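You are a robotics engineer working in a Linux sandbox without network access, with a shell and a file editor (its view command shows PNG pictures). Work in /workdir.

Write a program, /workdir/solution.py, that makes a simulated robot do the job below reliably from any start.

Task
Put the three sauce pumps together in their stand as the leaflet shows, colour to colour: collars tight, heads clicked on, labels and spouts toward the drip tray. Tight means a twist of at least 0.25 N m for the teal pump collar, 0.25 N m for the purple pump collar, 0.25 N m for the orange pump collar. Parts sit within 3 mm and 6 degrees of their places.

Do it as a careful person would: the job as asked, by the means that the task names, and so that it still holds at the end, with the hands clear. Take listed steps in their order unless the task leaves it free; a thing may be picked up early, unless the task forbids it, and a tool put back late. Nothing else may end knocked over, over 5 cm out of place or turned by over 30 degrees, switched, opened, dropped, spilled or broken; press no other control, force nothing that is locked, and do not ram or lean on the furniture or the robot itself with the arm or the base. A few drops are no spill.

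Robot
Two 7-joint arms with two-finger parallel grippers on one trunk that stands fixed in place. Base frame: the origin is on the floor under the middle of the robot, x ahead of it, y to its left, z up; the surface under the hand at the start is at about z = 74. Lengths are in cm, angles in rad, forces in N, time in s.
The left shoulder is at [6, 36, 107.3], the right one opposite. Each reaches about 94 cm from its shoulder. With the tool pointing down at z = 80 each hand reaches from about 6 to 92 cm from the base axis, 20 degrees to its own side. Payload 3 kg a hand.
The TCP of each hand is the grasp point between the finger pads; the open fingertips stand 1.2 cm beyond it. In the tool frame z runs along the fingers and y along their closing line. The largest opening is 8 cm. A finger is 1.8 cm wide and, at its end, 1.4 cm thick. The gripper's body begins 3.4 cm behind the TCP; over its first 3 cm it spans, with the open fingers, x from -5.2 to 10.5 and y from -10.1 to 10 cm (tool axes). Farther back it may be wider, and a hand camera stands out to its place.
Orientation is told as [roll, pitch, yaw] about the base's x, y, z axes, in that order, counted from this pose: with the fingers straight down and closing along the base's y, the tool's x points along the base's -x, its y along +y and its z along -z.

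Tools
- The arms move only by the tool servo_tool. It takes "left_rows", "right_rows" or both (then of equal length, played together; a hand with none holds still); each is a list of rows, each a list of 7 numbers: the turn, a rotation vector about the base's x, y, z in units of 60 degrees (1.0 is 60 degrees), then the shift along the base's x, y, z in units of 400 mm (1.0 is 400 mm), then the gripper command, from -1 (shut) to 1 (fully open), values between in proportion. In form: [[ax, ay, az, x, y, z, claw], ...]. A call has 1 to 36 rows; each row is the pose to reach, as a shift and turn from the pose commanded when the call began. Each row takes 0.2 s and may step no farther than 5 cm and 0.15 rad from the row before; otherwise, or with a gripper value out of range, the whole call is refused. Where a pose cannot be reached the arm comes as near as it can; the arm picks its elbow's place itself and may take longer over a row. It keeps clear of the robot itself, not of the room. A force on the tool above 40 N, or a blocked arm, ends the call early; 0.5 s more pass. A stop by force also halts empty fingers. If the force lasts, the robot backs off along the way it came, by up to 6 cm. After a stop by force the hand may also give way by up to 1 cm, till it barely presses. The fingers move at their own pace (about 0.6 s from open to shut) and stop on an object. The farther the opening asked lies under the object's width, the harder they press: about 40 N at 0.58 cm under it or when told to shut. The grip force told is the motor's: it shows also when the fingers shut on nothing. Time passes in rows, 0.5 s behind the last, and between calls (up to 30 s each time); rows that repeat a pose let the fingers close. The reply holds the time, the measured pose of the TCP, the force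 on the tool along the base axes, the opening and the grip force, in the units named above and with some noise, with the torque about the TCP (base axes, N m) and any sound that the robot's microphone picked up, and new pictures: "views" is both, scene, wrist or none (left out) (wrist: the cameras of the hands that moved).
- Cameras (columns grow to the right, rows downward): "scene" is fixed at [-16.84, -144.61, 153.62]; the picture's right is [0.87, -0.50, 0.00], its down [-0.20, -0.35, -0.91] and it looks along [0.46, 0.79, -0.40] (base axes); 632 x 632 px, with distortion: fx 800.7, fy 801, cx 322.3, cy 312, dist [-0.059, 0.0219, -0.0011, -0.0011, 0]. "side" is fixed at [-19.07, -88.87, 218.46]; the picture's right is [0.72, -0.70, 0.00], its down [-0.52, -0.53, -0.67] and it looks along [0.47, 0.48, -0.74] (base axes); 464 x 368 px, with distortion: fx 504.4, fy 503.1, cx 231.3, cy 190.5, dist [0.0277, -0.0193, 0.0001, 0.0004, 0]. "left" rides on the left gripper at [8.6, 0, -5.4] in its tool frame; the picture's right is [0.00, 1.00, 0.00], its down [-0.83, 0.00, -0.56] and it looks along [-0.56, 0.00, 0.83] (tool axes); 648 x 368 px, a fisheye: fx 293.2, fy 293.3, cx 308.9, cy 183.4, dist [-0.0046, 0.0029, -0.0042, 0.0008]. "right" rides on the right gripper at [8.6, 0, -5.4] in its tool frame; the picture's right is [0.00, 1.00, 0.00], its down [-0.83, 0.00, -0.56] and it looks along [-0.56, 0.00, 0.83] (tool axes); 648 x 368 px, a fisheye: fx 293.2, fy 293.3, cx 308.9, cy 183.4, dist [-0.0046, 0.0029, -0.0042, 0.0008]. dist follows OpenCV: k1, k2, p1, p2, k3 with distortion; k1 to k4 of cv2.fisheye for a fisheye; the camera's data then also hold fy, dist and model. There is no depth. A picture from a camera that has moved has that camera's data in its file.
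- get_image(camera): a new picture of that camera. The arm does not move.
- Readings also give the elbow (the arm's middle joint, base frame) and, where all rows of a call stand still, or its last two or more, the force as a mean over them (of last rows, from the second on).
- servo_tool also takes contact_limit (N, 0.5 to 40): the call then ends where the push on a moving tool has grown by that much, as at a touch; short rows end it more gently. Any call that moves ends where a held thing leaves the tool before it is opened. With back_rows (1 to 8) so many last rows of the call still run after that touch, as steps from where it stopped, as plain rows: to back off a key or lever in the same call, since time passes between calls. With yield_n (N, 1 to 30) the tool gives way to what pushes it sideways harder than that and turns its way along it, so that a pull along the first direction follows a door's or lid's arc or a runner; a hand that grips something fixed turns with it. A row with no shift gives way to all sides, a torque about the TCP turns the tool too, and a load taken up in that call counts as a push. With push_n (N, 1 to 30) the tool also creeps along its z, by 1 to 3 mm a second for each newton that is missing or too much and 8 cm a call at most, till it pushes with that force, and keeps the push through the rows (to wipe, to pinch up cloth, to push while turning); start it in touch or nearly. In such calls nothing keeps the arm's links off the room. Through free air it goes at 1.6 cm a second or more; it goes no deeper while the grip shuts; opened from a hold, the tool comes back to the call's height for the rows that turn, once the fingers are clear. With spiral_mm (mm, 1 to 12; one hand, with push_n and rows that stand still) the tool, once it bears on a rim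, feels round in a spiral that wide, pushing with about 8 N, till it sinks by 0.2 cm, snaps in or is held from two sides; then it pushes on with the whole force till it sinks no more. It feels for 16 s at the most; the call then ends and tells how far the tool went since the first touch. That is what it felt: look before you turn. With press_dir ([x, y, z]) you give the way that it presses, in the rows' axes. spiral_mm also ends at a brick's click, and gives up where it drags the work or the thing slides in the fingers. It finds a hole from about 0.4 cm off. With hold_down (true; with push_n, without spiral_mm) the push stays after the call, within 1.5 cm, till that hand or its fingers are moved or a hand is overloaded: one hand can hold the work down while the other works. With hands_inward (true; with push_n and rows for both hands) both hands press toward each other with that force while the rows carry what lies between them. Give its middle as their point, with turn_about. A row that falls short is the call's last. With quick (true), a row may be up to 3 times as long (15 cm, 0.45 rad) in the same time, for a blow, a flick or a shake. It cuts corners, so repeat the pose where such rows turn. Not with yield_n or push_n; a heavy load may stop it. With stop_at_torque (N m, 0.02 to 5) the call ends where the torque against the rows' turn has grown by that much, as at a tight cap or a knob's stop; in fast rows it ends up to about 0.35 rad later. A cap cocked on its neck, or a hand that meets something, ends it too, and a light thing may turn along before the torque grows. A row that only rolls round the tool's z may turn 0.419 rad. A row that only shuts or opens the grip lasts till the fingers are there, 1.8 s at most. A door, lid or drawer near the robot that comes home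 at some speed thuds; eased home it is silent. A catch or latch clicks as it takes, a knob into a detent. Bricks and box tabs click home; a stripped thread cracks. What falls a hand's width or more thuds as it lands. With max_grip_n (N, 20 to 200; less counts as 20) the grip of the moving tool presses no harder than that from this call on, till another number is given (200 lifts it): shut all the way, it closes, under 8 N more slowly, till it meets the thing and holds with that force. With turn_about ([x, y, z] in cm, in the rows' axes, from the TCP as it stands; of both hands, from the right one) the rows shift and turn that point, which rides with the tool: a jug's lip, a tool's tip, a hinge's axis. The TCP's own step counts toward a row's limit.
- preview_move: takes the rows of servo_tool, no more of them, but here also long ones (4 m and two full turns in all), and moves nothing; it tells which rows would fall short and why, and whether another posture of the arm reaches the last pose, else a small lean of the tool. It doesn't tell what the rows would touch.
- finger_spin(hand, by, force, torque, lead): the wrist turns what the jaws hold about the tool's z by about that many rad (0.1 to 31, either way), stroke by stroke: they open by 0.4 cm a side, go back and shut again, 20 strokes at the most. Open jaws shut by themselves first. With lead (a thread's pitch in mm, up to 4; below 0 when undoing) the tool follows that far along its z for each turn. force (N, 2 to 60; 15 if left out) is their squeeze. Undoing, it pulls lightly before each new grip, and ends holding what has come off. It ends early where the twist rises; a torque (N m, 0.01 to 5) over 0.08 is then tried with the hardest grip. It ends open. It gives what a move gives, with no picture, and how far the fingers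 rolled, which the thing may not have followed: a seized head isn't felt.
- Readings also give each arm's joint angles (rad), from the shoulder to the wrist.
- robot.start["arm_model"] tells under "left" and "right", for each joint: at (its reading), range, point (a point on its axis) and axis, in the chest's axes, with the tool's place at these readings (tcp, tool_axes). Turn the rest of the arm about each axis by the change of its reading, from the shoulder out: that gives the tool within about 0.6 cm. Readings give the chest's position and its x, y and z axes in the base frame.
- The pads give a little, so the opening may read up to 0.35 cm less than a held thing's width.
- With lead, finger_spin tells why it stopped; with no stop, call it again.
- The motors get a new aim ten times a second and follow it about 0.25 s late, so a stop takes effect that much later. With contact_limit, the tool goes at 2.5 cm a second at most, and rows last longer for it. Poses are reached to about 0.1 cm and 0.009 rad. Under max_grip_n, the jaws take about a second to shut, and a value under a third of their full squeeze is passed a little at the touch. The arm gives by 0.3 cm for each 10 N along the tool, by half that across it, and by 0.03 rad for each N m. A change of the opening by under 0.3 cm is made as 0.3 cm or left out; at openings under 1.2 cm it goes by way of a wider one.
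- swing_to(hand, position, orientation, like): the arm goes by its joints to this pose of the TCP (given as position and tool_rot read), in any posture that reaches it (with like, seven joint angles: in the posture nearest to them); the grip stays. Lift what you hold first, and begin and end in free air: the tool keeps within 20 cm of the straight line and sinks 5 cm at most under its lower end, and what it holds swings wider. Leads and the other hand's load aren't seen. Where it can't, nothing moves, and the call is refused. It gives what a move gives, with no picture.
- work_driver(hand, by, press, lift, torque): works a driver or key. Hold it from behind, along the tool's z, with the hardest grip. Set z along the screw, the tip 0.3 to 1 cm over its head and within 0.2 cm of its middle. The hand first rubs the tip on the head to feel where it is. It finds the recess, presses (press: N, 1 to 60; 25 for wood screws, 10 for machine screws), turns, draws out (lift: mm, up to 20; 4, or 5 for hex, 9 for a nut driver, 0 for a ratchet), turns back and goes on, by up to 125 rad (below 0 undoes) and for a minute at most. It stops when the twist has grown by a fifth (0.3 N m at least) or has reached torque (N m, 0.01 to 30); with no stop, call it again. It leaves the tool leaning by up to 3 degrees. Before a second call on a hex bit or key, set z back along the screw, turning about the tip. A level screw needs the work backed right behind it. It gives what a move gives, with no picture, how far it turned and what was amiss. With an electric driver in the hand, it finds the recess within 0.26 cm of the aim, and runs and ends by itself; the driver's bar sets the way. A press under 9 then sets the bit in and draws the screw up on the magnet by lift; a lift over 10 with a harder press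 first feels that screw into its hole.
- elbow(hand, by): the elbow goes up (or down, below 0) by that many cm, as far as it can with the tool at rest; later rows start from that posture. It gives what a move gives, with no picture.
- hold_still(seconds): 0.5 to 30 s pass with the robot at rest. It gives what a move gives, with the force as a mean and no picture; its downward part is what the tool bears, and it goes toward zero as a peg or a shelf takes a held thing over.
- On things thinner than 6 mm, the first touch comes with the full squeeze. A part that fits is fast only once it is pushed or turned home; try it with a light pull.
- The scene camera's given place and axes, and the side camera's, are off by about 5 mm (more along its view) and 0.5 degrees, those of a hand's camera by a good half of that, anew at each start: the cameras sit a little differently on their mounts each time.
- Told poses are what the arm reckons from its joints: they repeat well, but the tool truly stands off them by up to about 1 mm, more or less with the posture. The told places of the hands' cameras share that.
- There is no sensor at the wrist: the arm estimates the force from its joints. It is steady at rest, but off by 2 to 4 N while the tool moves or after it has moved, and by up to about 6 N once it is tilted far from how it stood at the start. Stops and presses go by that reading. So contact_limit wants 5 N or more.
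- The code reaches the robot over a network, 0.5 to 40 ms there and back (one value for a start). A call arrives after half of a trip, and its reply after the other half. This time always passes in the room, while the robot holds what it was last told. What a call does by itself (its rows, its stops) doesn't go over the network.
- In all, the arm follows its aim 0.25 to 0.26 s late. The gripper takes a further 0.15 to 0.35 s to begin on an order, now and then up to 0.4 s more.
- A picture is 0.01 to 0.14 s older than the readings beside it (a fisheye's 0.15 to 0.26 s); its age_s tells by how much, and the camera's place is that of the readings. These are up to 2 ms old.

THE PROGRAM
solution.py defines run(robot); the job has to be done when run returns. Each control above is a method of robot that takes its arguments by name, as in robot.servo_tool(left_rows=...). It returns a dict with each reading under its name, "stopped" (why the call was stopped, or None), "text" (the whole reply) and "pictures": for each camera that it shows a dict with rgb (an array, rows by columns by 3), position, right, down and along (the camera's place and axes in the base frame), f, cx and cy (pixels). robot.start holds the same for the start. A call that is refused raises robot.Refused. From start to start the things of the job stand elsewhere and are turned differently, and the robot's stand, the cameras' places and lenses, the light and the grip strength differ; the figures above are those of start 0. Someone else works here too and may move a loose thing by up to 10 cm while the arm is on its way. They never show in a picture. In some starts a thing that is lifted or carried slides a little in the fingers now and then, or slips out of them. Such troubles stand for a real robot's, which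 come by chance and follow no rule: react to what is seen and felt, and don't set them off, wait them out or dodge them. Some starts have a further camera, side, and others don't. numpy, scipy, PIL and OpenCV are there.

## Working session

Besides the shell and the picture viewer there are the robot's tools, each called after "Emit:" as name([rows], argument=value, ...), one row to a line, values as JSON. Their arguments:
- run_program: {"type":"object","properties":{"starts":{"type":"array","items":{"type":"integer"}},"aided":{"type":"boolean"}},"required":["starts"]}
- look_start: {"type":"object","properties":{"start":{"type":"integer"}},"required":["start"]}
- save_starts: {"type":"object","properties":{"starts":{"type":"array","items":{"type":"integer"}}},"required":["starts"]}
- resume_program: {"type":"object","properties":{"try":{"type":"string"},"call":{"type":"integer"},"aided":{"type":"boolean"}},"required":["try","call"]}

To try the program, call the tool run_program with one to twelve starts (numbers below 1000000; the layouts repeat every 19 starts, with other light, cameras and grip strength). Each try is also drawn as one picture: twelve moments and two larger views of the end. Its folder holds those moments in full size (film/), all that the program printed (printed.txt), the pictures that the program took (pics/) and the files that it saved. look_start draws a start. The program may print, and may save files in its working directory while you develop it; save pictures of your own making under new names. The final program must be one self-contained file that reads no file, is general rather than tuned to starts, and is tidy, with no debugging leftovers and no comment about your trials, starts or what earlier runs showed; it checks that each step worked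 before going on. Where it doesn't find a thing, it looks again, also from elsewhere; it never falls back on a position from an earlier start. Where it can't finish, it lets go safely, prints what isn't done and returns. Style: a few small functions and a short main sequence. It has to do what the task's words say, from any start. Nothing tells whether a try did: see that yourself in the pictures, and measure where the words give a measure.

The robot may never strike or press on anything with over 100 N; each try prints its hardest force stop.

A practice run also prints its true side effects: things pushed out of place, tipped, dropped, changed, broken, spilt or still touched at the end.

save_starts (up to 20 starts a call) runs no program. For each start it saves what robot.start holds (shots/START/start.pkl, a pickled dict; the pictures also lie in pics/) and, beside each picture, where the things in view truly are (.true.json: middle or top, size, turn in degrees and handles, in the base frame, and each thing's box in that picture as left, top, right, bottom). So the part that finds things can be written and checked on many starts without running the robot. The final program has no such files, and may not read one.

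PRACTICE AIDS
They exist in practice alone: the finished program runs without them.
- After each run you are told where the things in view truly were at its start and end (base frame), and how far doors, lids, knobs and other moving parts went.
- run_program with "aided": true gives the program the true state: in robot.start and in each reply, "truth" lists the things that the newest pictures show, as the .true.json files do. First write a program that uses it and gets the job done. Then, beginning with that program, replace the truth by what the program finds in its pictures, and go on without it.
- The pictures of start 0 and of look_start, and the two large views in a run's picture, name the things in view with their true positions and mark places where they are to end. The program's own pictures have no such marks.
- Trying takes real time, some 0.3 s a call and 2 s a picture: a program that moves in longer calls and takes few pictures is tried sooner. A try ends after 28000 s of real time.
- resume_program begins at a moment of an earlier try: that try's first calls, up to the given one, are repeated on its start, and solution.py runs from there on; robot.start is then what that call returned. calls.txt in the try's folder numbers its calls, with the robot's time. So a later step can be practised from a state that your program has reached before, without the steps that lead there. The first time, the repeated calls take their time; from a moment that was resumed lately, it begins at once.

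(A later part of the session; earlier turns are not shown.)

```bash
cd /workdir; mkdir -p tmp; cat > tools.py <<'EOF'
import cv2, sys, numpy as np
def crop(path, box, scale, out, gamma=1.0):
    im=cv2.imread(path)
    x0,y0,x1,y1=box
    c=im[y0:y1,x0:x1]
    c=cv2.resize(c,None,fx=scale,fy=scale,interpolation=cv2.INTER_CUBIC)
    if gamma!=1: c=(255*(c/255.)**gamma).astype(np.uint8)
    cv2.imwrite(out,c)
if __name__=='__main__':
    a=sys.argv
    crop(a[1],[int(v) for v in a[2:6]],float(a[6]),a[7],float(a[8]) if len(a)>8 else 1)
EOF
python3 tools.py shots/0/pics/000_scene.png 180 180 632 480 3 tmp/a.png 0.7
python3 tools.py shots/0/pics/000_right.png 0 0 648 368 2.2 tmp/b.png 0.7
python3 tools.py shots/0/pics/000_left.png 0 0 648 368 2.2 tmp/c.png 0.7
python3 - <<'EOF'
import json,pickle,glob
for s in range(19):
    T={}
    for f in glob.glob(f'shots/{s}/pics/*.true.json'):
        for t in json.load(open(f))['things']: T[t['name']]=t
    st=pickle.load(open(f'shots/{s}/start.pkl','rb'))
    print('==',s,st['left_position'],st['right_position'],st['left_tool_rot'],st['right_tool_rot'],st['chest position'], list(st['pictures']))
    for n in sorted(T): 
        t=T[n];print('  ',n,t['centre'],t['size'],t['yaw'],t['tilt'])
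print(st.keys()); print(st['arm_model']); print(st['text'])
EOF
```

```text
== 0 [53.26, 16.12, 104.4] [49.87, -30.71, 104.9] [0.0, 0.0, 0.0] [0.0, 0.0, 0.002] [0.0, 0.0, 107.32] ['scene', 'right', 'left', 'side']
   grey bottle board [68.1, 20.5, 74.6] [24.0, 29.0, 1.2] -89.0 0
   grey parts board [67.3, -39.0, 79.6] [24.0, 29.0, 11.2] -90.0 0
   orange pump collar [70.7, -32.5, 76.2] [4.0, 3.9, 2.0] 126.0 0
   orange pump head [59.0, -46.8, 76.5] [2.6, 7.3, 2.6] -90.0 0
   orange pump tube [77.8, -39.0, 82.8] [2.8, 2.8, 12.8] 90.0 0
   orange tasting bottle [67.3, 24.1, 80.6] [5.2, 5.2, 10.8] 100.0 0
   pump stand [67.0, -9.0, 75.5] [25.0, 13.8, 3.0] -90.0 0
   purple pump collar [67.7, -47.4, 76.2] [4.0, 3.9, 2.0] 146.0 0
   purple pump head [56.8, -37.5, 76.5] [2.6, 7.3, 2.6] -132.0 0
   purple pump tube [77.8, -31.2, 82.8] [2.8, 2.8, 12.8] 90.0 0
   purple tasting bottle [79.7, 10.5, 80.6] [5.2, 5.2, 10.8] 163.0 0
   steel drip tray [56.4, 25.3, 76.0] [22.0, 4.7, 1.6] 111.0 0
   teal pump collar [69.8, -39.0, 76.2] [4.0, 3.9, 2.0] 90.0 0
   teal pump head [58.9, -31.2, 76.5] [2.6, 7.3, 2.6] -90.0 0
   teal pump tube [77.8, -46.8, 82.8] [2.8, 2.8, 12.8] 90.0 0
   teal tasting bottle [81.6, 28.6, 80.6] [5.2, 5.2, 10.8] 94.0 0
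== 1 [57.92, 30.44, 109.44] [61.18, -19.16, 106.29] [0.0, 0.0, 0.0] [0.004, 0.002, 0.0] [-0.01, 0.01, 107.3] ['scene', 'right', 'left', 'side']
   grey bottle board [67.6, 33.6, 74.6] [24.0, 29.0, 1.2] -88.0 0
   grey parts board [67.3, -24.0, 79.6] [24.0, 29.0, 11.2] -90.0 0
   orange pump collar [72.3, -11.2, 75.9] [4.0, 3.9, 2.0] 166.0 31
   orange pump head [58.9, -31.8, 76.5] [2.6, 7.3, 2.6] -90.0 0
   orange pump tube [77.8, -24.0, 82.8] [2.8, 2.8, 12.8] 90.0 0
   orange tasting bottle [67.5, 43.7, 80.6] [5.2, 5.2, 10.8] 67.0 0
   pump stand [67.0, 6.0, 75.5] [25.0, 13.8, 3.0] -90.0 0
   purple pump collar [71.1, -32.3, 76.2] [4.0, 3.9, 2.0] 126.0 0
   purple pump head [60.9, -21.8, 76.5] [2.6, 7.3, 2.6] 64.0 0
   purple pump tube [77.8, -16.2, 82.8] [2.8, 2.8, 12.8] 90.0 0
   purple tasting bottle [77.0, 35.9, 80.6] [5.2, 5.2, 10.8] -90.0 0
   steel drip tray [53.4, 29.5, 76.0] [22.0, 4.7, 1.6] -5.0 0
   teal pump collar [69.8, -24.0, 76.2] [4.0, 3.9, 2.0] 90.0 0
   teal pump head [58.9, -16.2, 76.5] [2.6, 7.3, 2.6] -90.0 0
   teal pump tube [77.8, -31.8, 82.8] [2.8, 2.8, 12.8] 90.0 0
   teal tasting bottle [79.6, 43.9, 80.6] [5.2, 5.2, 10.8] -117.0 0
== 2 [65.8, 21.05, 105.5] [61.69, -23.26, 103.39] [0.0, 0.0, 0.002] [0.0, 0.0, 0.002] [-0.02, 0.0, 107.31] ['scene', 'right', 'left', 'side']
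   grey bottle board [67.3, 36.0, 74.6] [24.0, 29.0, 1.2] -90.0 0
   grey parts board [67.3, -24.0, 79.6] [24.0, 29.0, 11.2] -90.0 0
   orange pump collar [68.8, -11.0, 75.8] [4.0, 3.9, 2.0] -80.0 28
   orange pump head [61.5, -32.0, 76.5] [2.6, 7.3, 2.6] 12.0 0
   orange pump tube [77.8, -24.0, 82.8] [2.8, 2.8, 12.8] 90.0 0
   orange tasting bottle [80.0, 38.6, 80.6] [5.2, 5.2, 10.8] -169.0 0
   pump stand [67.0, 6.0, 75.5] [25.0, 13.8, 3.0] -90.0 0
   purple pump collar [69.8, -31.8, 76.2] [4.0, 3.9, 2.0] 90.0 0
   purple pump head [61.7, -23.4, 76.5] [2.6, 7.3, 2.6] 83.0 0
   purple pump tube [77.8, -16.2, 82.8] [2.8, 2.8, 12.8] 90.0 0
   purple tasting bottle [69.6, 34.5, 80.6] [5.2, 5.2, 10.8] -154.0 0
   steel drip tray [52.2, 35.5, 75.9] [22.0, 4.7, 1.6] -63.0 9
   teal pump collar [71.9, -23.8, 76.2] [4.0, 3.9, 2.0] 67.0 0
   teal pump head [62.4, -16.1, 76.5] [2.6, 7.3, 2.6] 26.0 0
   teal pump tube [77.8, -31.8, 82.8] [2.8, 2.8, 12.8] 90.0 0
   teal tasting bottle [79.6, 29.6, 80.6] [5.2, 5.2, 10.8] 101.0 0
== 3 [59.42, 17.31, 102.69] [54.07, -32.16, 103.81] [0.001, 0.0, 0.002] [0.0, -0.002, 0.004] [0.0, 0.02, 107.31] ['scene', 'right', 'left', 'side']
   grey bottle board [73.3, 26.4, 74.6] [24.0, 29.0, 1.2] -89.0 0
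   grey parts board [72.3, -34.0, 79.6] [24.0, 29.0, 11.2] -90.0 0
   orange pump collar [73.2, -21.3, 76.0] [4.0, 3.9, 2.0] 106.0 38
   orange pump head [64.0, -41.8, 76.5] [2.6, 7.3, 2.6] -90.0 0
   orange pump tube [82.8, -34.0, 82.8] [2.8, 2.8, 12.8] 90.0 0
   orange tasting bottle [73.6, 45.6, 76.6] [5.2, 5.2, 10.8] -158.0 90
   pump stand [72.0, -4.0, 75.5] [25.0, 13.8, 3.0] -90.0 0
   purple pump collar [66.2, -47.2, 75.7] [4.0, 3.9, 2.0] 73.0 25
   purple pump head [65.3, -33.3, 76.5] [2.6, 7.3, 2.6] 34.0 0
   purple pump tube [82.8, -26.2, 82.8] [2.8, 2.8, 12.8] 90.0 0
   purple tasting bottle [73.0, 15.8, 80.6] [5.2, 5.2, 10.8] -174.0 0
   steel drip tray [64.3, 26.3, 76.0] [22.0, 4.7, 1.6] -89.0 0
   teal pump collar [73.2, -44.7, 76.2] [4.0, 3.9, 2.0] -49.0 0
   teal pump head [75.2, -32.4, 76.5] [2.6, 7.3, 2.6] -2.0 0
   teal pump tube [82.8, -41.8, 82.8] [2.8, 2.8, 12.8] 90.0 0
   teal tasting bottle [85.4, 31.7, 80.6] [5.2, 5.2, 10.8] -12.0 0
== 4 [60.74, 14.81, 101.18] [56.05, -24.54, 108.97] [0.0, 0.0, 0.0] [0.0, 0.0, 0.002] [0.01, 0.0, 107.31] ['scene', 'right', 'left', 'side']
   grey bottle board [67.3, 31.0, 74.6] [24.0, 29.0, 1.2] -90.0 0
   grey parts board [67.3, -29.0, 79.6] [24.0, 29.0, 11.2] -90.0 0
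   orange pump collar [64.6, -16.3, 76.0] [4.0, 3.9, 2.0] -95.0 35
   orange pump head [58.9, -36.8, 76.5] [2.6, 7.3, 2.6] -90.0 0
   orange pump tube [77.8, -29.0, 82.8] [2.8, 2.8, 12.8] 90.0 0
   orange tasting bottle [67.1, 42.7, 80.6] [5.2, 5.2, 10.8] 35.0 0
   pump stand [67.0, 1.0, 75.5] [25.0, 13.8, 3.0] -90.0 0
   purple pump collar [72.6, -35.0, 76.2] [4.0, 3.9, 2.0] 110.0 0
   purple pump head [60.3, -28.2, 76.5] [2.6, 7.3, 2.6] 170.0 0
   purple pump tube [77.8, -21.2, 82.8] [2.8, 2.8, 12.8] 90.0 0
   purple tasting bottle [79.7, 40.2, 80.6] [5.2, 5.2, 10.8] -90.0 0
   steel drip tray [52.3, 26.6, 75.9] [22.0, 4.7, 1.6] 100.0 15
   teal pump collar [71.5, -20.0, 76.2] [4.0, 3.9, 2.0] 107.0 0
   teal pump head [65.5, -42.1, 76.5] [2.6, 7.3, 2.6] 0.0 0
   teal pump tube [77.8, -36.8, 82.8] [2.8, 2.8, 12.8] 90.0 0
   teal tasting bottle [69.9, 23.2, 80.6] [5.2, 5.2, 10.8] 144.0 0
== 5 [48.65, 18.34, 108.53] [55.28, -32.75, 107.14] [0.0, 0.0, 0.0] [0.0, 0.0, 0.002] [0.01, -0.01, 107.3] ['scene', 'right', 'left', 'side']
   grey bottle board [67.3, 26.0, 74.6] [24.0, 29.0, 1.2] -90.0 0
   grey parts board [67.3, -34.0, 79.6] [24.0, 29.0, 11.2] -90.0 0
   orange pump collar [66.6, -22.1, 76.2] [4.0, 3.9, 2.0] -166.0 0
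   orange pump head [70.3, -27.8, 76.5] [2.6, 7.3, 2.6] 87.0 0
   orange pump tube [77.8, -34.0, 82.8] [2.8, 2.8, 12.8] 90.0 0
   orange tasting bottle [76.0, 17.2, 80.6] [5.2, 5.2, 10.8] 174.0 0
   pump stand [67.0, -4.0, 75.5] [25.0, 13.8, 3.0] -90.0 0
   purple pump collar [68.0, -43.7, 76.2] [4.0, 3.9, 2.0] 176.0 0
   purple pump head [59.5, -34.0, 76.5] [2.6, 7.3, 2.6] 116.0 0
   purple pump tube [77.8, -26.2, 82.8] [2.8, 2.8, 12.8] 90.0 0
   purple tasting bottle [65.8, 18.8, 80.6] [5.2, 5.2, 10.8] -163.0 0
   steel drip tray [58.2, 30.5, 76.0] [22.0, 4.7, 1.6] 88.0 0
   teal pump collar [69.8, -34.0, 76.2] [4.0, 3.9, 2.0] 90.0 0
   teal pump head [58.9, -26.2, 76.5] [2.6, 7.3, 2.6] -90.0 0
   teal pump tube [77.8, -41.8, 82.8] [2.8, 2.8, 12.8] 90.0 0
   teal tasting bottle [79.2, 29.3, 80.6] [5.2, 5.2, 10.8] 156.0 0
== 6 [66.9, 13.73, 101.63] [54.78, -38.95, 108.9] [0.0, 0.0, 0.0] [0.0, 0.0, 0.0] [-0.01, -0.01, 107.28] ['scene', 'right', 'left', 'side']
   grey bottle board [67.2, 27.2, 74.6] [24.0, 29.0, 1.2] -97.0 0
   grey parts board [67.3, -34.0, 79.6] [24.0, 29.0, 11.2] -90.0 0
   orange pump collar [72.4, -21.4, 76.0] [4.0, 3.9, 2.0] -46.0 39
   orange pump head [61.4, -42.1, 76.5] [2.6, 7.3, 2.6] -90.0 0
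   orange pump tube [77.8, -34.0, 82.8] [2.8, 2.8, 12.8] 90.0 0
   orange tasting bottle [79.2, 45.5, 76.6] [5.2, 5.2, 10.8] 8.0 90
   pump stand [67.0, -4.0, 75.5] [25.0, 13.8, 3.0] -90.0 0
   purple pump collar [69.8, -41.8, 76.2] [4.0, 3.9, 2.0] 90.0 0
   purple pump head [58.9, -34.0, 76.5] [2.6, 7.3, 2.6] -90.0 0
   purple pump tube [77.8, -26.2, 82.8] [2.8, 2.8, 12.8] 90.0 0
   purple tasting bottle [66.3, 24.7, 80.6] [5.2, 5.2, 10.8] 59.0 0
   steel drip tray [55.2, 32.5, 76.0] [22.0, 4.7, 1.6] -97.0 0
   teal pump collar [66.6, -33.5, 76.2] [4.0, 3.9, 2.0] -31.0 0
   teal pump head [62.7, -18.8, 74.9] [2.6, 7.3, 2.6] -167.0 92
   teal pump tube [77.8, -41.8, 82.8] [2.8, 2.8, 12.8] 90.0 0
   teal tasting bottle [77.0, 17.2, 80.6] [5.2, 5.2, 10.8] 137.0 0
== 7 [40.63, 5.86, 111.06] [47.89, -31.3, 106.99] [0.0, 0.0, 0.0] [0.0, 0.0, 0.0] [0.0, 0.01, 107.29] ['scene', 'right', 'left', 'side']
   grey parts board [67.3, -34.0, 79.6] [24.0, 29.0, 11.2] -90.0 0
   orange pump collar [66.6, -26.2, 76.2] [4.0, 3.9, 2.0] 67.0 0
   orange pump head [59.0, -41.8, 76.5] [2.6, 7.3, 2.6] -90.0 0
   orange pump tube [77.8, -34.0, 82.8] [2.8, 2.8, 12.8] 90.0 0
   orange tasting bottle [80.5, 34.9, 80.6] [5.2, 5.2, 10.8] -163.0 0
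   purple pump collar [70.4, -44.3, 76.2] [4.0, 3.9, 2.0] -111.0 0
   purple pump head [60.0, -34.5, 76.5] [2.6, 7.3, 2.6] 84.0 0
   purple pump tube [77.8, -26.2, 82.8] [2.8, 2.8, 12.8] 90.0 0
   purple tasting bottle [68.3, 46.0, 76.6] [5.2, 5.2, 10.8] 3.0 90
   steel drip tray [52.8, 31.5, 76.0] [22.0, 4.7, 1.6] -23.0 6
   teal pump collar [69.4, -37.1, 76.2] [4.0, 3.9, 2.0] -105.0 0
   teal pump head [58.9, -26.2, 76.5] [2.6, 7.3, 2.6] -90.0 0
   teal pump tube [77.8, -41.8, 82.8] [2.8, 2.8, 12.8] 90.0 0
   teal tasting bottle [71.7, 10.2, 79.1] [5.2, 5.2, 10.8] 90.0 62
== 8 [49.15, 15.22, 105.38] [52.13, -20.22, 104.44] [0.0, 0.0, 0.0] [0.0, -0.002, 0.0] [0.0, -0.01, 107.31] ['scene', 'right', 'left', 'side']
   grey bottle board [67.5, 35.8, 74.6] [24.0, 29.0, 1.2] -94.0 0
   grey parts board [67.3, -24.0, 79.6] [24.0, 29.0, 11.2] -90.0 0
   orange pump collar [68.1, -11.3, 75.9] [4.0, 3.9, 2.0] 130.0 33
   orange pump head [58.9, -31.8, 76.5] [2.6, 7.3, 2.6] -90.0 0
   orange pump tube [77.8, -24.0, 82.8] [2.8, 2.8, 12.8] 90.0 0
   orange tasting bottle [68.9, 45.4, 80.6] [5.2, 5.2, 10.8] 77.0 0
   pump stand [67.0, 6.0, 75.5] [25.0, 13.8, 3.0] -90.0 0
   purple pump collar [66.9, -32.2, 76.2] [4.0, 3.9, 2.0] -123.0 0
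   purple pump head [58.9, -24.0, 76.5] [2.6, 7.3, 2.6] -90.0 0
   purple pump tube [77.8, -16.2, 82.8] [2.8, 2.8, 12.8] 90.0 0
   purple tasting bottle [77.4, 26.5, 80.6] [5.2, 5.2, 10.8] 174.0 0
   steel drip tray [53.7, 34.0, 76.0] [22.0, 4.7, 1.6] 75.0 0
   teal pump collar [68.2, -19.6, 76.2] [4.0, 3.9, 2.0] 54.0 0
   teal pump head [60.9, -14.2, 76.5] [2.6, 7.3, 2.6] -11.0 0
   teal pump tube [77.8, -31.8, 82.8] [2.8, 2.8, 12.8] 90.0 0
   teal tasting bottle [69.1, 26.8, 80.6] [5.2, 5.2, 10.8] -171.0 0
== 9 [56.11, 24.53, 105.18] [47.2, -21.66, 105.46] [0.0, 0.0, 0.002] [0.0, 0.002, 0.002] [0.0, -0.02, 107.3] ['scene', 'right', 'left', 'side']
   grey bottle board [67.3, 36.0, 74.6] [24.0, 29.0, 1.2] -90.0 0
   grey parts board [67.4, -24.7, 79.6] [24.0, 29.0, 11.2] -90.0 0
   orange pump collar [69.8, -16.9, 76.2] [4.0, 3.9, 2.0] 90.0 0
   orange pump head [59.0, -32.5, 76.5] [2.6, 7.3, 2.6] -90.0 0
   orange pump tube [77.9, -24.6, 82.8] [2.8, 2.8, 12.8] 90.0 0
   orange tasting bottle [76.9, 44.6, 80.6] [5.2, 5.2, 10.8] -179.0 0
   pump stand [67.0, 6.0, 75.5] [25.0, 13.8, 3.0] -90.0 0
   purple pump collar [71.2, -35.0, 76.2] [4.0, 3.9, 2.0] -102.0 0
   purple pump head [59.0, -24.7, 76.5] [2.6, 7.3, 2.6] -90.0 0
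   purple pump tube [77.8, -16.8, 82.8] [2.8, 2.8, 12.8] 90.0 0
   purple tasting bottle [67.2, 46.3, 80.6] [5.2, 5.2, 10.8] 81.0 0
   steel drip tray [55.5, 34.9, 76.0] [22.0, 4.7, 1.6] -117.0 0
   teal pump collar [67.5, -28.7, 76.2] [4.0, 3.9, 2.0] -122.0 0
   teal pump head [63.6, -11.8, 75.3] [2.6, 7.3, 2.6] 87.0 0
   teal pump tube [77.9, -32.4, 82.8] [2.8, 2.8, 12.8] 90.0 0
   teal tasting bottle [72.3, 32.4, 80.6] [5.2, 5.2, 10.8] -116.0 0
== 10 [64.53, 18.71, 104.37] [46.62, -25.66, 105.42] [0.0, 0.0, 0.0] [0.0, 0.0, 0.0] [0.01, 0.01, 107.32] ['scene', 'right', 'left', 'side']
   grey bottle board [72.6, 31.8, 74.6] [24.0, 29.0, 1.2] -87.0 0
   grey parts board [72.3, -29.5, 79.6] [24.0, 29.0, 11.2] -88.0 0
   orange pump collar [74.2, -16.3, 75.8] [4.0, 3.9, 2.0] 134.0 27
   orange pump head [64.2, -37.5, 76.5] [2.6, 7.3, 2.6] -88.0 0
   orange pump tube [82.8, -29.1, 82.8] [2.8, 2.8, 12.8] 92.0 0
   orange tasting bottle [71.3, 40.8, 80.6] [5.2, 5.2, 10.8] -170.0 0
   pump stand [72.0, 1.0, 75.5] [25.0, 13.8, 3.0] -90.0 0
   purple pump collar [72.2, -38.3, 76.2] [4.0, 3.9, 2.0] 100.0 0
   purple pump head [63.9, -29.7, 76.5] [2.6, 7.3, 2.6] -88.0 0
   purple pump tube [82.5, -21.3, 82.8] [2.8, 2.8, 12.8] 92.0 0
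   purple tasting bottle [79.4, 25.0, 80.6] [5.2, 5.2, 10.8] 2.0 0
   steel drip tray [63.7, 35.5, 76.0] [22.0, 4.7, 1.6] -83.0 0
   teal pump collar [74.8, -31.2, 76.2] [4.0, 3.9, 2.0] -59.0 0
   teal pump head [67.3, -21.7, 76.5] [2.6, 7.3, 2.6] -147.0 0
   teal pump tube [83.0, -36.9, 82.8] [2.8, 2.8, 12.8] 92.0 0
   teal tasting bottle [80.5, 42.2, 80.6] [5.2, 5.2, 10.8] -102.0 0
== 11 [68.68, 11.67, 106.96] [57.82, -34.38, 110.65] [0.0, -0.002, 0.002] [0.0, 0.0, 0.002] [-0.0, 0.02, 107.3] ['scene', 'right', 'left', 'side']
   grey bottle board [72.3, 26.0, 74.6] [24.0, 29.0, 1.2] -90.0 0
   grey parts board [72.3, -34.0, 79.6] [24.0, 29.0, 11.2] -90.0 0
   orange pump collar [73.8, -25.9, 76.2] [4.0, 3.9, 2.0] 169.0 0
   orange pump head [64.0, -41.8, 76.5] [2.6, 7.3, 2.6] -90.0 0
   orange pump tube [82.8, -34.0, 82.8] [2.8, 2.8, 12.8] 90.0 0
   orange tasting bottle [85.9, 25.0, 80.6] [5.2, 5.2, 10.8] 84.0 0
   pump stand [72.0, -4.0, 75.5] [25.0, 13.8, 3.0] -90.0 0
   purple pump collar [72.0, -42.5, 76.2] [4.0, 3.9, 2.0] 31.0 0
   purple pump head [63.9, -34.0, 76.5] [2.6, 7.3, 2.6] -90.0 0
   purple pump tube [82.8, -26.2, 82.8] [2.8, 2.8, 12.8] 90.0 0
   purple tasting bottle [66.9, 14.6, 80.6] [5.2, 5.2, 10.8] -22.0 0
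   steel drip tray [58.0, 25.7, 76.0] [22.0, 4.7, 1.6] 88.0 0
   teal pump collar [74.8, -34.0, 76.2] [4.0, 3.9, 2.0] 90.0 0
   teal pump head [65.2, -25.9, 76.5] [2.6, 7.3, 2.6] -73.0 0
   teal pump tube [82.8, -41.8, 82.8] [2.8, 2.8, 12.8] 90.0 0
   teal tasting bottle [75.8, 27.0, 80.6] [5.2, 5.2, 10.8] -92.0 0
== 12 [64.13, 24.82, 104.97] [58.1, -32.26, 110.46] [0.0, 0.0, 0.0] [0.0, 0.0, -0.001] [-0.01, 0.0, 107.28] ['scene', 'right', 'left', 'side']
   grey bottle board [68.0, 31.2, 74.6] [24.0, 29.0, 1.2] -91.0 0
   grey parts board [67.3, -29.0, 79.6] [24.0, 29.0, 11.2] -90.0 0
   orange pump collar [63.1, -15.9, 75.8] [4.0, 3.9, 2.0] -99.0 27
   orange pump head [58.9, -36.8, 76.5] [2.6, 7.3, 2.6] -90.0 0
   orange pump tube [77.8, -29.0, 82.8] [2.8, 2.8, 12.8] 90.0 0
   orange tasting bottle [64.3, 41.4, 80.6] [5.2, 5.2, 10.8] -170.0 0
   pump stand [67.0, 1.0, 75.5] [25.0, 13.8, 3.0] -90.0 0
   purple pump collar [68.3, -41.7, 75.9] [4.0, 3.9, 2.0] 159.0 34
   purple pump head [59.1, -29.3, 76.5] [2.6, 7.3, 2.6] 167.0 0
   purple pump tube [77.8, -21.2, 82.8] [2.8, 2.8, 12.8] 90.0 0
   purple tasting bottle [76.8, 30.3, 80.6] [5.2, 5.2, 10.8] -52.0 0
   steel drip tray [53.6, 30.3, 76.0] [22.0, 4.7, 1.6] -6.0 0
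   teal pump collar [72.7, -27.8, 76.2] [4.0, 3.9, 2.0] -177.0 0
   teal pump head [58.9, -21.2, 76.5] [2.6, 7.3, 2.6] -90.0 0
   teal pump tube [77.8, -36.8, 82.8] [2.8, 2.8, 12.8] 90.0 0
   teal tasting bottle [74.5, 41.7, 80.6] [5.2, 5.2, 10.8] 78.0 0
== 13 [57.43, 19.45, 100.75] [61.15, -23.76, 101.26] [0.0, 0.0, 0.0] [0.0, 0.0, 0.002] [0.0, -0.01, 107.3] ['scene', 'right', 'left', 'side']
   grey bottle board [67.2, 30.0, 74.6] [24.0, 29.0, 1.2] -88.0 0
   grey parts board [67.3, -29.0, 79.6] [24.0, 29.0, 11.2] -90.0 0
   orange pump collar [67.5, -16.0, 75.8] [4.0, 3.9, 2.0] -169.0 27
   orange pump head [61.2, -36.9, 76.5] [2.6, 7.3, 2.6] -62.0 0
   orange pump tube [77.8, -29.0, 82.8] [2.8, 2.8, 12.8] 90.0 0
   orange tasting bottle [70.8, 35.7, 80.6] [5.2, 5.2, 10.8] 58.0 0
   pump stand [67.0, 1.0, 75.5] [25.0, 13.8, 3.0] -90.0 0
   purple pump collar [72.2, -37.3, 76.2] [4.0, 3.9, 2.0] 135.0 0
   purple pump head [58.9, -29.0, 76.5] [2.6, 7.3, 2.6] -90.0 0
   purple pump tube [77.8, -21.2, 82.8] [2.8, 2.8, 12.8] 90.0 0
   purple tasting bottle [67.9, 18.3, 80.6] [5.2, 5.2, 10.8] -87.0 0
   steel drip tray [52.8, 33.2, 76.0] [22.0, 4.7, 1.6] 63.0 0
   teal pump collar [71.6, -29.9, 76.2] [4.0, 3.9, 2.0] 23.0 0
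   teal pump head [58.9, -21.2, 76.5] [2.6, 7.3, 2.6] -90.0 0
   teal pump tube [77.8, -36.8, 82.8] [2.8, 2.8, 12.8] 90.0 0
   teal tasting bottle [79.4, 33.4, 80.6] [5.2, 5.2, 10.8] 58.0 0
== 14 [47.96, 7.34, 103.81] [51.08, -41.34, 110.38] [0.0, 0.0, 0.0] [0.0, 0.0, 0.0] [0.0, 0.0, 107.32] ['scene', 'right', 'left', 'side']
   grey bottle board [67.6, 22.0, 74.6] [24.0, 29.0, 1.2] -87.0 0
   grey parts board [67.3, -39.0, 79.6] [24.0, 29.0, 11.2] -90.0 0
   orange pump collar [67.2, -28.6, 76.2] [4.0, 3.9, 2.0] -34.0 0
   orange pump head [58.9, -46.8, 76.5] [2.6, 7.3, 2.6] -90.0 0
   orange pump tube [77.8, -39.0, 82.8] [2.8, 2.8, 12.8] 90.0 0
   orange tasting bottle [80.9, 29.7, 80.6] [5.2, 5.2, 10.8] -96.0 0
   pump stand [67.0, -9.0, 75.5] [25.0, 13.8, 3.0] -90.0 0
   purple pump collar [66.8, -50.1, 76.2] [4.0, 3.9, 2.0] -162.0 0
   purple pump head [59.5, -39.9, 76.5] [2.6, 7.3, 2.6] -135.0 0
   purple pump tube [77.8, -31.2, 82.8] [2.8, 2.8, 12.8] 90.0 0
   purple tasting bottle [79.2, 12.0, 80.6] [5.2, 5.2, 10.8] -122.0 0
   steel drip tray [53.8, 18.8, 76.0] [22.0, 4.7, 1.6] -146.0 0
   teal pump collar [71.9, -39.7, 76.2] [4.0, 3.9, 2.0] -80.0 0
   teal pump head [58.9, -31.2, 76.5] [2.6, 7.3, 2.6] -90.0 0
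   teal pump tube [77.8, -46.8, 82.8] [2.8, 2.8, 12.8] 90.0 0
   teal tasting bottle [69.2, 28.6, 80.6] [5.2, 5.2, 10.8] -105.0 0
== 15 [59.21, 24.66, 108.46] [59.32, -22.36, 108.34] [0.0, 0.0, 0.002] [0.002, 0.0, 0.0] [0.0, 0.0, 107.3] ['scene', 'right', 'left', 'side']
   grey bottle board [67.3, 36.0, 74.6] [24.0, 29.0, 1.2] -90.0 0
   grey parts board [67.3, -24.0, 79.6] [24.0, 29.0, 11.2] -90.0 0
   orange pump collar [69.2, -13.0, 76.2] [4.0, 3.9, 2.0] -99.0 0
   orange pump head [61.6, -37.3, 76.5] [2.6, 7.3, 2.6] -33.0 0
   orange pump tube [77.8, -24.0, 82.8] [2.8, 2.8, 12.8] 90.0 0
   orange tasting bottle [71.1, 46.9, 80.6] [5.2, 5.2, 10.8] -135.0 0
   pump stand [67.0, 6.0, 75.5] [25.0, 13.8, 3.0] -90.0 0
   purple pump collar [69.8, -31.8, 76.2] [4.0, 3.9, 2.0] 90.0 0
   purple pump head [59.6, -20.3, 76.5] [2.6, 7.3, 2.6] -176.0 0
   purple pump tube [77.8, -16.2, 82.8] [2.8, 2.8, 12.8] 90.0 0
   purple tasting bottle [76.5, 27.5, 80.6] [5.2, 5.2, 10.8] -162.0 0
   steel drip tray [54.8, 37.5, 76.0] [22.0, 4.7, 1.6] 103.0 0
   teal pump collar [65.7, -22.2, 76.2] [4.0, 3.9, 2.0] -65.0 0
   teal pump head [60.7, -13.2, 76.5] [2.6, 7.3, 2.6] -84.0 0
   teal pump tube [77.8, -31.8, 82.8] [2.8, 2.8, 12.8] 90.0 0
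   teal tasting bottle [68.8, 37.4, 80.6] [5.2, 5.2, 10.8] 120.0 0
== 16 [50.81, 16.36, 104.31] [47.5, -23.29, 101.9] [0.0, -0.002, 0.0] [0.0, 0.002, 0.0] [0.0, -0.0, 107.3] ['scene', 'right', 'left', 'side']
   grey bottle board [67.9, 36.1, 74.6] [24.0, 29.0, 1.2] -87.0 0
   grey parts board [67.2, -21.0, 79.6] [24.0, 29.0, 11.2] -92.0 0
   orange pump collar [70.4, -11.4, 76.2] [4.0, 3.9, 2.0] -44.0 0
   orange pump head [62.5, -31.3, 76.5] [2.6, 7.3, 2.6] -40.0 0
   orange pump tube [77.7, -21.4, 82.8] [2.8, 2.8, 12.8] 88.0 0
   orange tasting bottle [73.1, 47.2, 80.6] [5.2, 5.2, 10.8] 12.0 0
   pump stand [67.0, 6.0, 75.5] [25.0, 13.8, 3.0] -90.0 0
   purple pump collar [69.8, -34.3, 75.8] [4.0, 3.9, 2.0] 104.0 26
   purple pump head [58.8, -20.7, 76.5] [2.6, 7.3, 2.6] -92.0 0
   purple pump tube [78.0, -13.6, 82.8] [2.8, 2.8, 12.8] 88.0 0
   purple tasting bottle [70.7, 37.2, 80.6] [5.2, 5.2, 10.8] 91.0 0
   steel drip tray [53.8, 32.3, 76.0] [22.0, 4.7, 1.6] -107.0 0
   teal pump collar [66.6, -22.2, 76.2] [4.0, 3.9, 2.0] -97.0 0
   teal pump head [62.3, -11.5, 76.5] [2.6, 7.3, 2.6] -91.0 0
   teal pump tube [77.4, -29.2, 82.8] [2.8, 2.8, 12.8] 88.0 0
   teal tasting bottle [80.5, 37.5, 80.6] [5.2, 5.2, 10.8] 160.0 0
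== 17 [59.37, 23.38, 107.92] [49.88, -16.27, 100.42] [0.0, 0.0, 0.0] [0.0, 0.0, 0.0] [0.01, -0.01, 107.3] ['scene', 'right', 'left', 'side']
   grey bottle board [67.0, 36.4, 74.6] [24.0, 29.0, 1.2] -93.0 0
   grey parts board [67.3, -24.0, 79.6] [24.0, 29.0, 11.2] -90.0 0
   orange pump collar [71.3, -13.5, 76.2] [4.0, 3.9, 2.0] 87.0 0
   orange pump head [58.9, -31.8, 76.5] [2.6, 7.3, 2.6] -90.0 0
   orange pump tube [77.8, -24.0, 82.8] [2.8, 2.8, 12.8] 90.0 0
   orange tasting bottle [81.2, 32.8, 80.6] [5.2, 5.2, 10.8] -114.0 0
   pump stand [67.0, 6.0, 75.5] [25.0, 13.8, 3.0] -90.0 0
   purple pump collar [67.8, -31.7, 76.2] [4.0, 3.9, 2.0] 8.0 0
   purple pump head [58.9, -24.0, 76.5] [2.6, 7.3, 2.6] -90.0 0
   purple pump tube [77.8, -16.2, 82.8] [2.8, 2.8, 12.8] 90.0 0
   purple tasting bottle [69.0, 31.5, 80.6] [5.2, 5.2, 10.8] -142.0 0
   steel drip tray [61.1, 39.1, 76.0] [22.0, 4.7, 1.6] 82.0 0
   teal pump collar [69.1, -22.6, 76.2] [4.0, 3.9, 2.0] 44.0 0
   teal pump head [58.9, -16.2, 76.5] [2.6, 7.3, 2.6] -90.0 0
   teal pump tube [77.8, -31.8, 82.8] [2.8, 2.8, 12.8] 90.0 0
   teal tasting bottle [79.6, 42.0, 80.6] [5.2, 5.2, 10.8] -123.0 0
== 18 [48.11, 18.38, 110.96] [49.8, -20.61, 107.89] [0.002, -0.002, -0.004] [0.0, 0.0, 0.002] [0.0, 0.01, 107.3] ['scene', 'right', 'left', 'side']
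   grey bottle board [68.0, 34.8, 74.6] [24.0, 29.0, 1.2] -91.0 0
   grey parts board [67.3, -24.0, 79.6] [24.0, 29.0, 11.2] -90.0 0
   orange pump collar [68.5, -14.6, 76.2] [4.0, 3.9, 2.0] 162.0 0
   orange pump head [58.9, -31.8, 76.5] [2.6, 7.3, 2.6] -90.0 0
   orange pump tube [77.8, -24.0, 82.8] [2.8, 2.8, 12.8] 90.0 0
   orange tasting bottle [79.3, 42.6, 80.6] [5.2, 5.2, 10.8] 177.0 0
   pump stand [67.0, 6.0, 75.5] [25.0, 13.8, 3.0] -90.0 0
   purple pump collar [69.8, -31.8, 76.2] [4.0, 3.9, 2.0] 90.0 0
   purple pump head [58.9, -24.0, 76.5] [2.6, 7.3, 2.6] -90.0 0
   purple pump tube [77.8, -16.2, 82.8] [2.8, 2.8, 12.8] 90.0 0
   purple tasting bottle [65.1, 26.2, 80.6] [5.2, 5.2, 10.8] -117.0 0
   steel drip tray [57.4, 38.6, 76.0] [22.0, 4.7, 1.6] 86.0 0
   teal pump collar [69.8, -24.0, 76.2] [4.0, 3.9, 2.0] 90.0 0
   teal pump head [58.9, -16.2, 76.5] [2.6, 7.3, 2.6] -90.0 0
   teal pump tube [77.8, -31.8, 82.8] [2.8, 2.8, 12.8] 90.0 0
   teal tasting bottle [79.4, 33.3, 80.6] [5.2, 5.2, 10.8] 146.0 0
dict_keys(['stopped', 'text', 'time', 'left_position', 'left_tool_rot', 'left_ft_force', 'left_moment', 'left_gripper_width', 'left_grip_force', 'left_joint angles', 'left_elbow', 'right_position', 'right_tool_rot', 'right_ft_force', 'right_moment', 'right_gripper_width', 'right_grip_force', 'right_joint angles', 'right_elbow', 'chest position', 'chest axes', 'pictures', 'arm_model'])
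{'left': {'at': [0.2234, -0.30753, 0.15952, 2.29755, 0.05096, 1.1472, 0.35151], 'range': [[-2.86234, 2.86234], [-1.72788, 1.72788], [-2.86234, 2.86234], [0.10472, 3.03687], [-2.86234, 2.86234], [-0.57596, 3.12414], [-3.64774, 2.07694]], 'point': [[6.0, 36.0, 0.0], [6.0, 36.0, 0.0], [-3.33, 38.12, 30.12], [3.95, 35.12, 32.58], [39.82, 21.4, 24.36], [39.82, 21.4, 24.36], [48.09, 18.36, 13.67]], 'axis': [[0.0, 0.0, -1.0], [0.2216, 0.9751, 0.0], [0.2951, -0.0671, -0.9531], [0.3665, 0.9292, 0.0481], [-0.8555, 0.3162, 0.41], [0.3473, 0.9377, 0.0016], [-0.0016, -0.0011, 1.0]], 'slides': [False, False, False, False, False, False, False], 'tcp': [48.11, 18.37, 3.67], 'tool_axes': [[-1.0, 0.0033, -0.0016], [0.0033, 1.0, 0.0011], [0.0016, 0.0011, -1.0]]}, 'right': {'at': [0.18692, -0.25761, 0.14277, 2.33071, 0.04102, 1.06605, 0.30404], 'range': [[-2.86234, 2.86234], [-1.72788, 1.72788], [-2.86234, 2.86234], [0.10472, 3.03687], [-2.86234, 2.86234], [-0.57596, 3.12414], [-3.64774, 2.07694]], 'point': [[6.0, -36.0, 0.0], [6.0, -36.0, 0.0], [-1.91, -37.5, 30.56], [5.63, -34.88, 32.64], [41.39, -23.26, 21.29], [41.39, -23.26, 21.29], [49.79, -20.62, 10.59]], 'axis': [[0.0, 0.0, 1.0], [-0.1859, 0.9826, 0.0], [-0.2503, -0.0473, 0.967], [-0.3191, 0.947, -0.0362], [0.835, 0.2629, -0.4834], [-0.3005, 0.9538, -0.0003], [0.0002, -0.0003, -1.0]], 'slides': [False, False, False, False, False, False, False], 'tcp': [49.79, -20.62, 0.59], 'tool_axes': [[-1.0, -0.0011, -0.0002], [-0.0011, 1.0, -0.0003], [0.0002, -0.0003, -1.0]]}}
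time: 0.0
left_position: [48.11, 18.38, 110.96]
left_tool_rot: [0.002, -0.002, -0.004]
left_ft_force: [0.0, 0.0, 0.0]
left_moment: [0.0, 0.0, 0.0]
left_gripper_width: 7.99
left_grip_force: 0.1
left_joint angles: [0.223, -0.307, 0.159, 2.297, 0.051, 1.147, 0.351]
left_elbow: [3.91, 35.11, 139.89]
right_position: [49.8, -20.61, 107.89]
right_tool_rot: [0.0, 0.0, 0.002]
right_ft_force: [0.0, 0.0, 0.0]
right_moment: [0.0, 0.0, 0.0]
right_gripper_width: 7.99
right_grip_force: 0.1
right_joint angles: [0.187, -0.258, 0.143, 2.33, 0.042, 1.066, 0.304]
right_elbow: [5.6, -34.91, 139.89]
chest position: [0.0, 0.01, 107.3]
chest axes: [[1.0, 0.0004, 0.0], [-0.0004, 1.0, 0.0], [0.0, 0.0, 1.0]]
```

View /workdir/tmp/a.png

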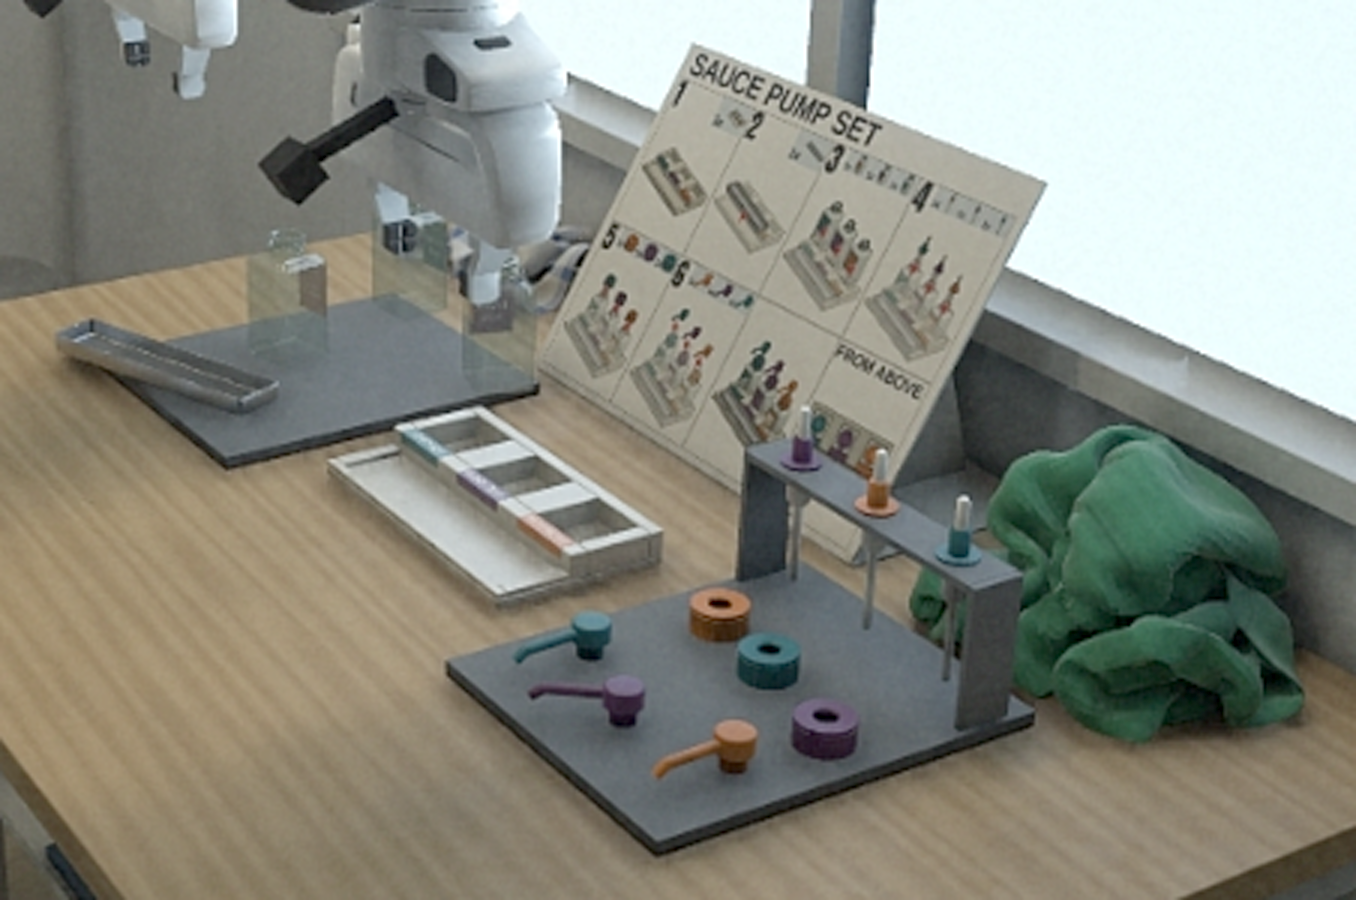

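View /workdir/tmp/b.png

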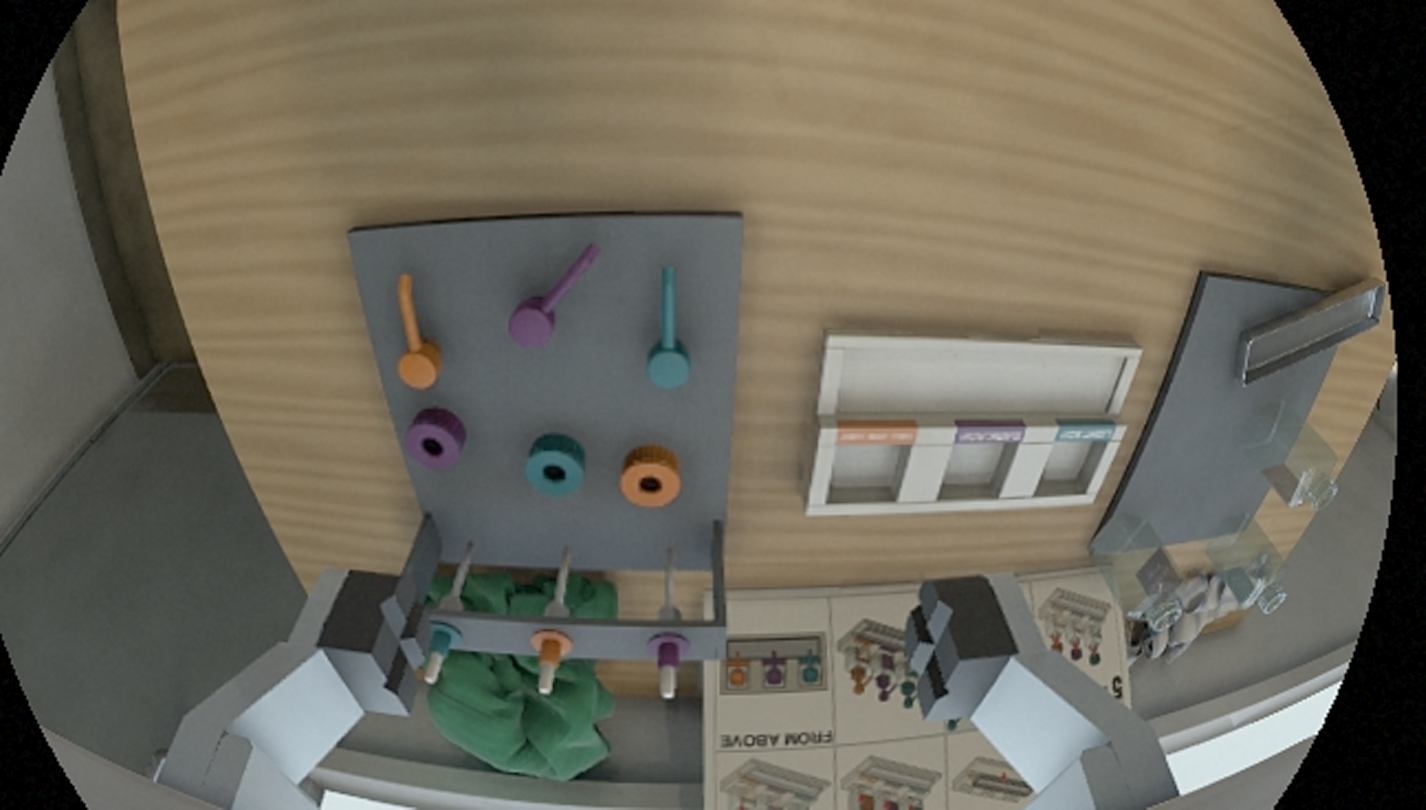

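View /workdir/tmp/c.png

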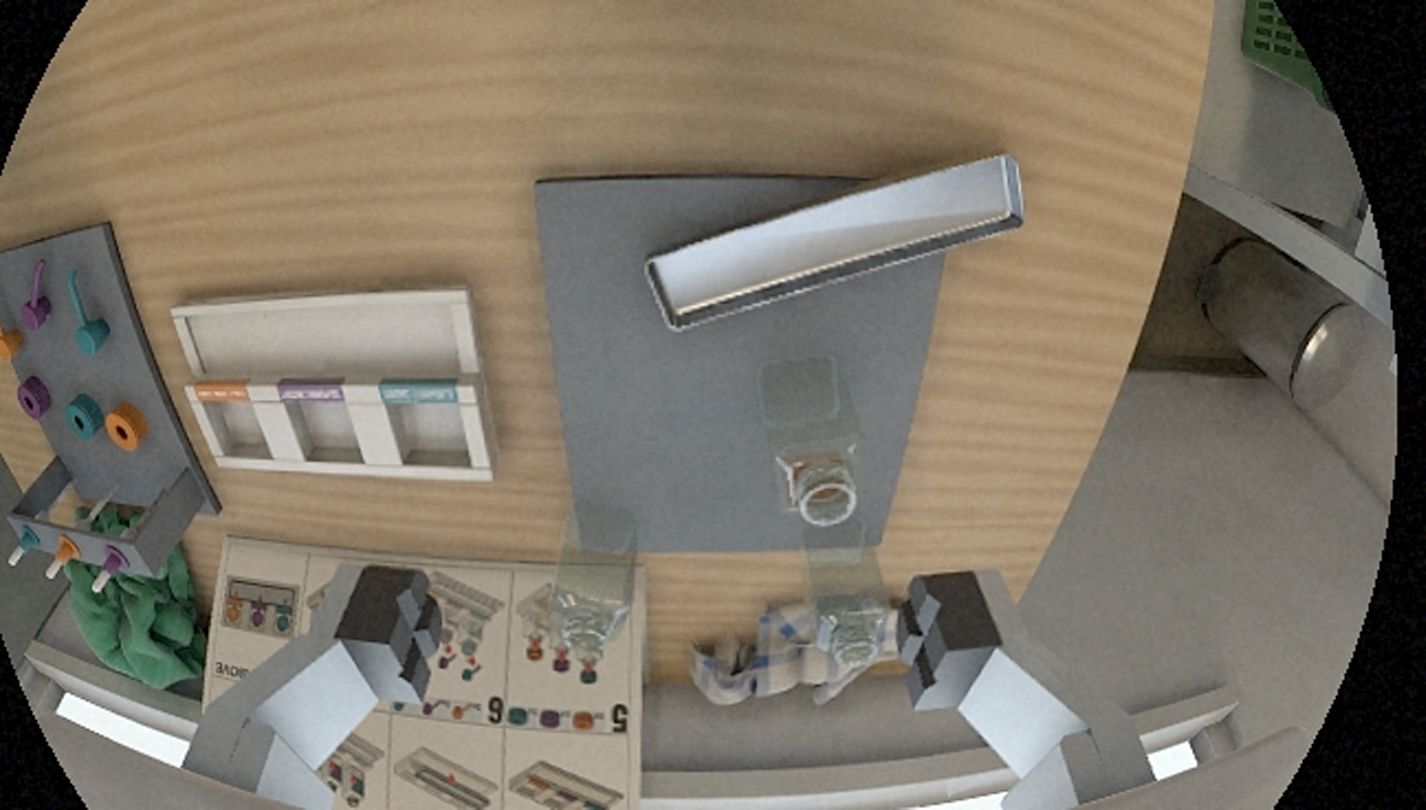

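```bash
cd /workdir; python3 - <<'EOF'
import cv2,numpy as np
for k,ss in enumerate([range(0,6),range(6,12),range(12,19)]):
    rows=[]
    for s in ss:
        rows.append(np.hstack([cv2.imread(f'shots/{s}/pics/000_{c}.png') for c in ('right','left')]))
        cv2.putText(rows[-1],str(s),(5,25),0,1,(0,255,255),2)
    cv2.imwrite(f'tmp/sheet{k}a.png',np.vstack(rows[:3]))
    cv2.imwrite(f'tmp/sheet{k}b.png',np.vstack(rows[3:]))
EOF
```

```text
(no output)
```

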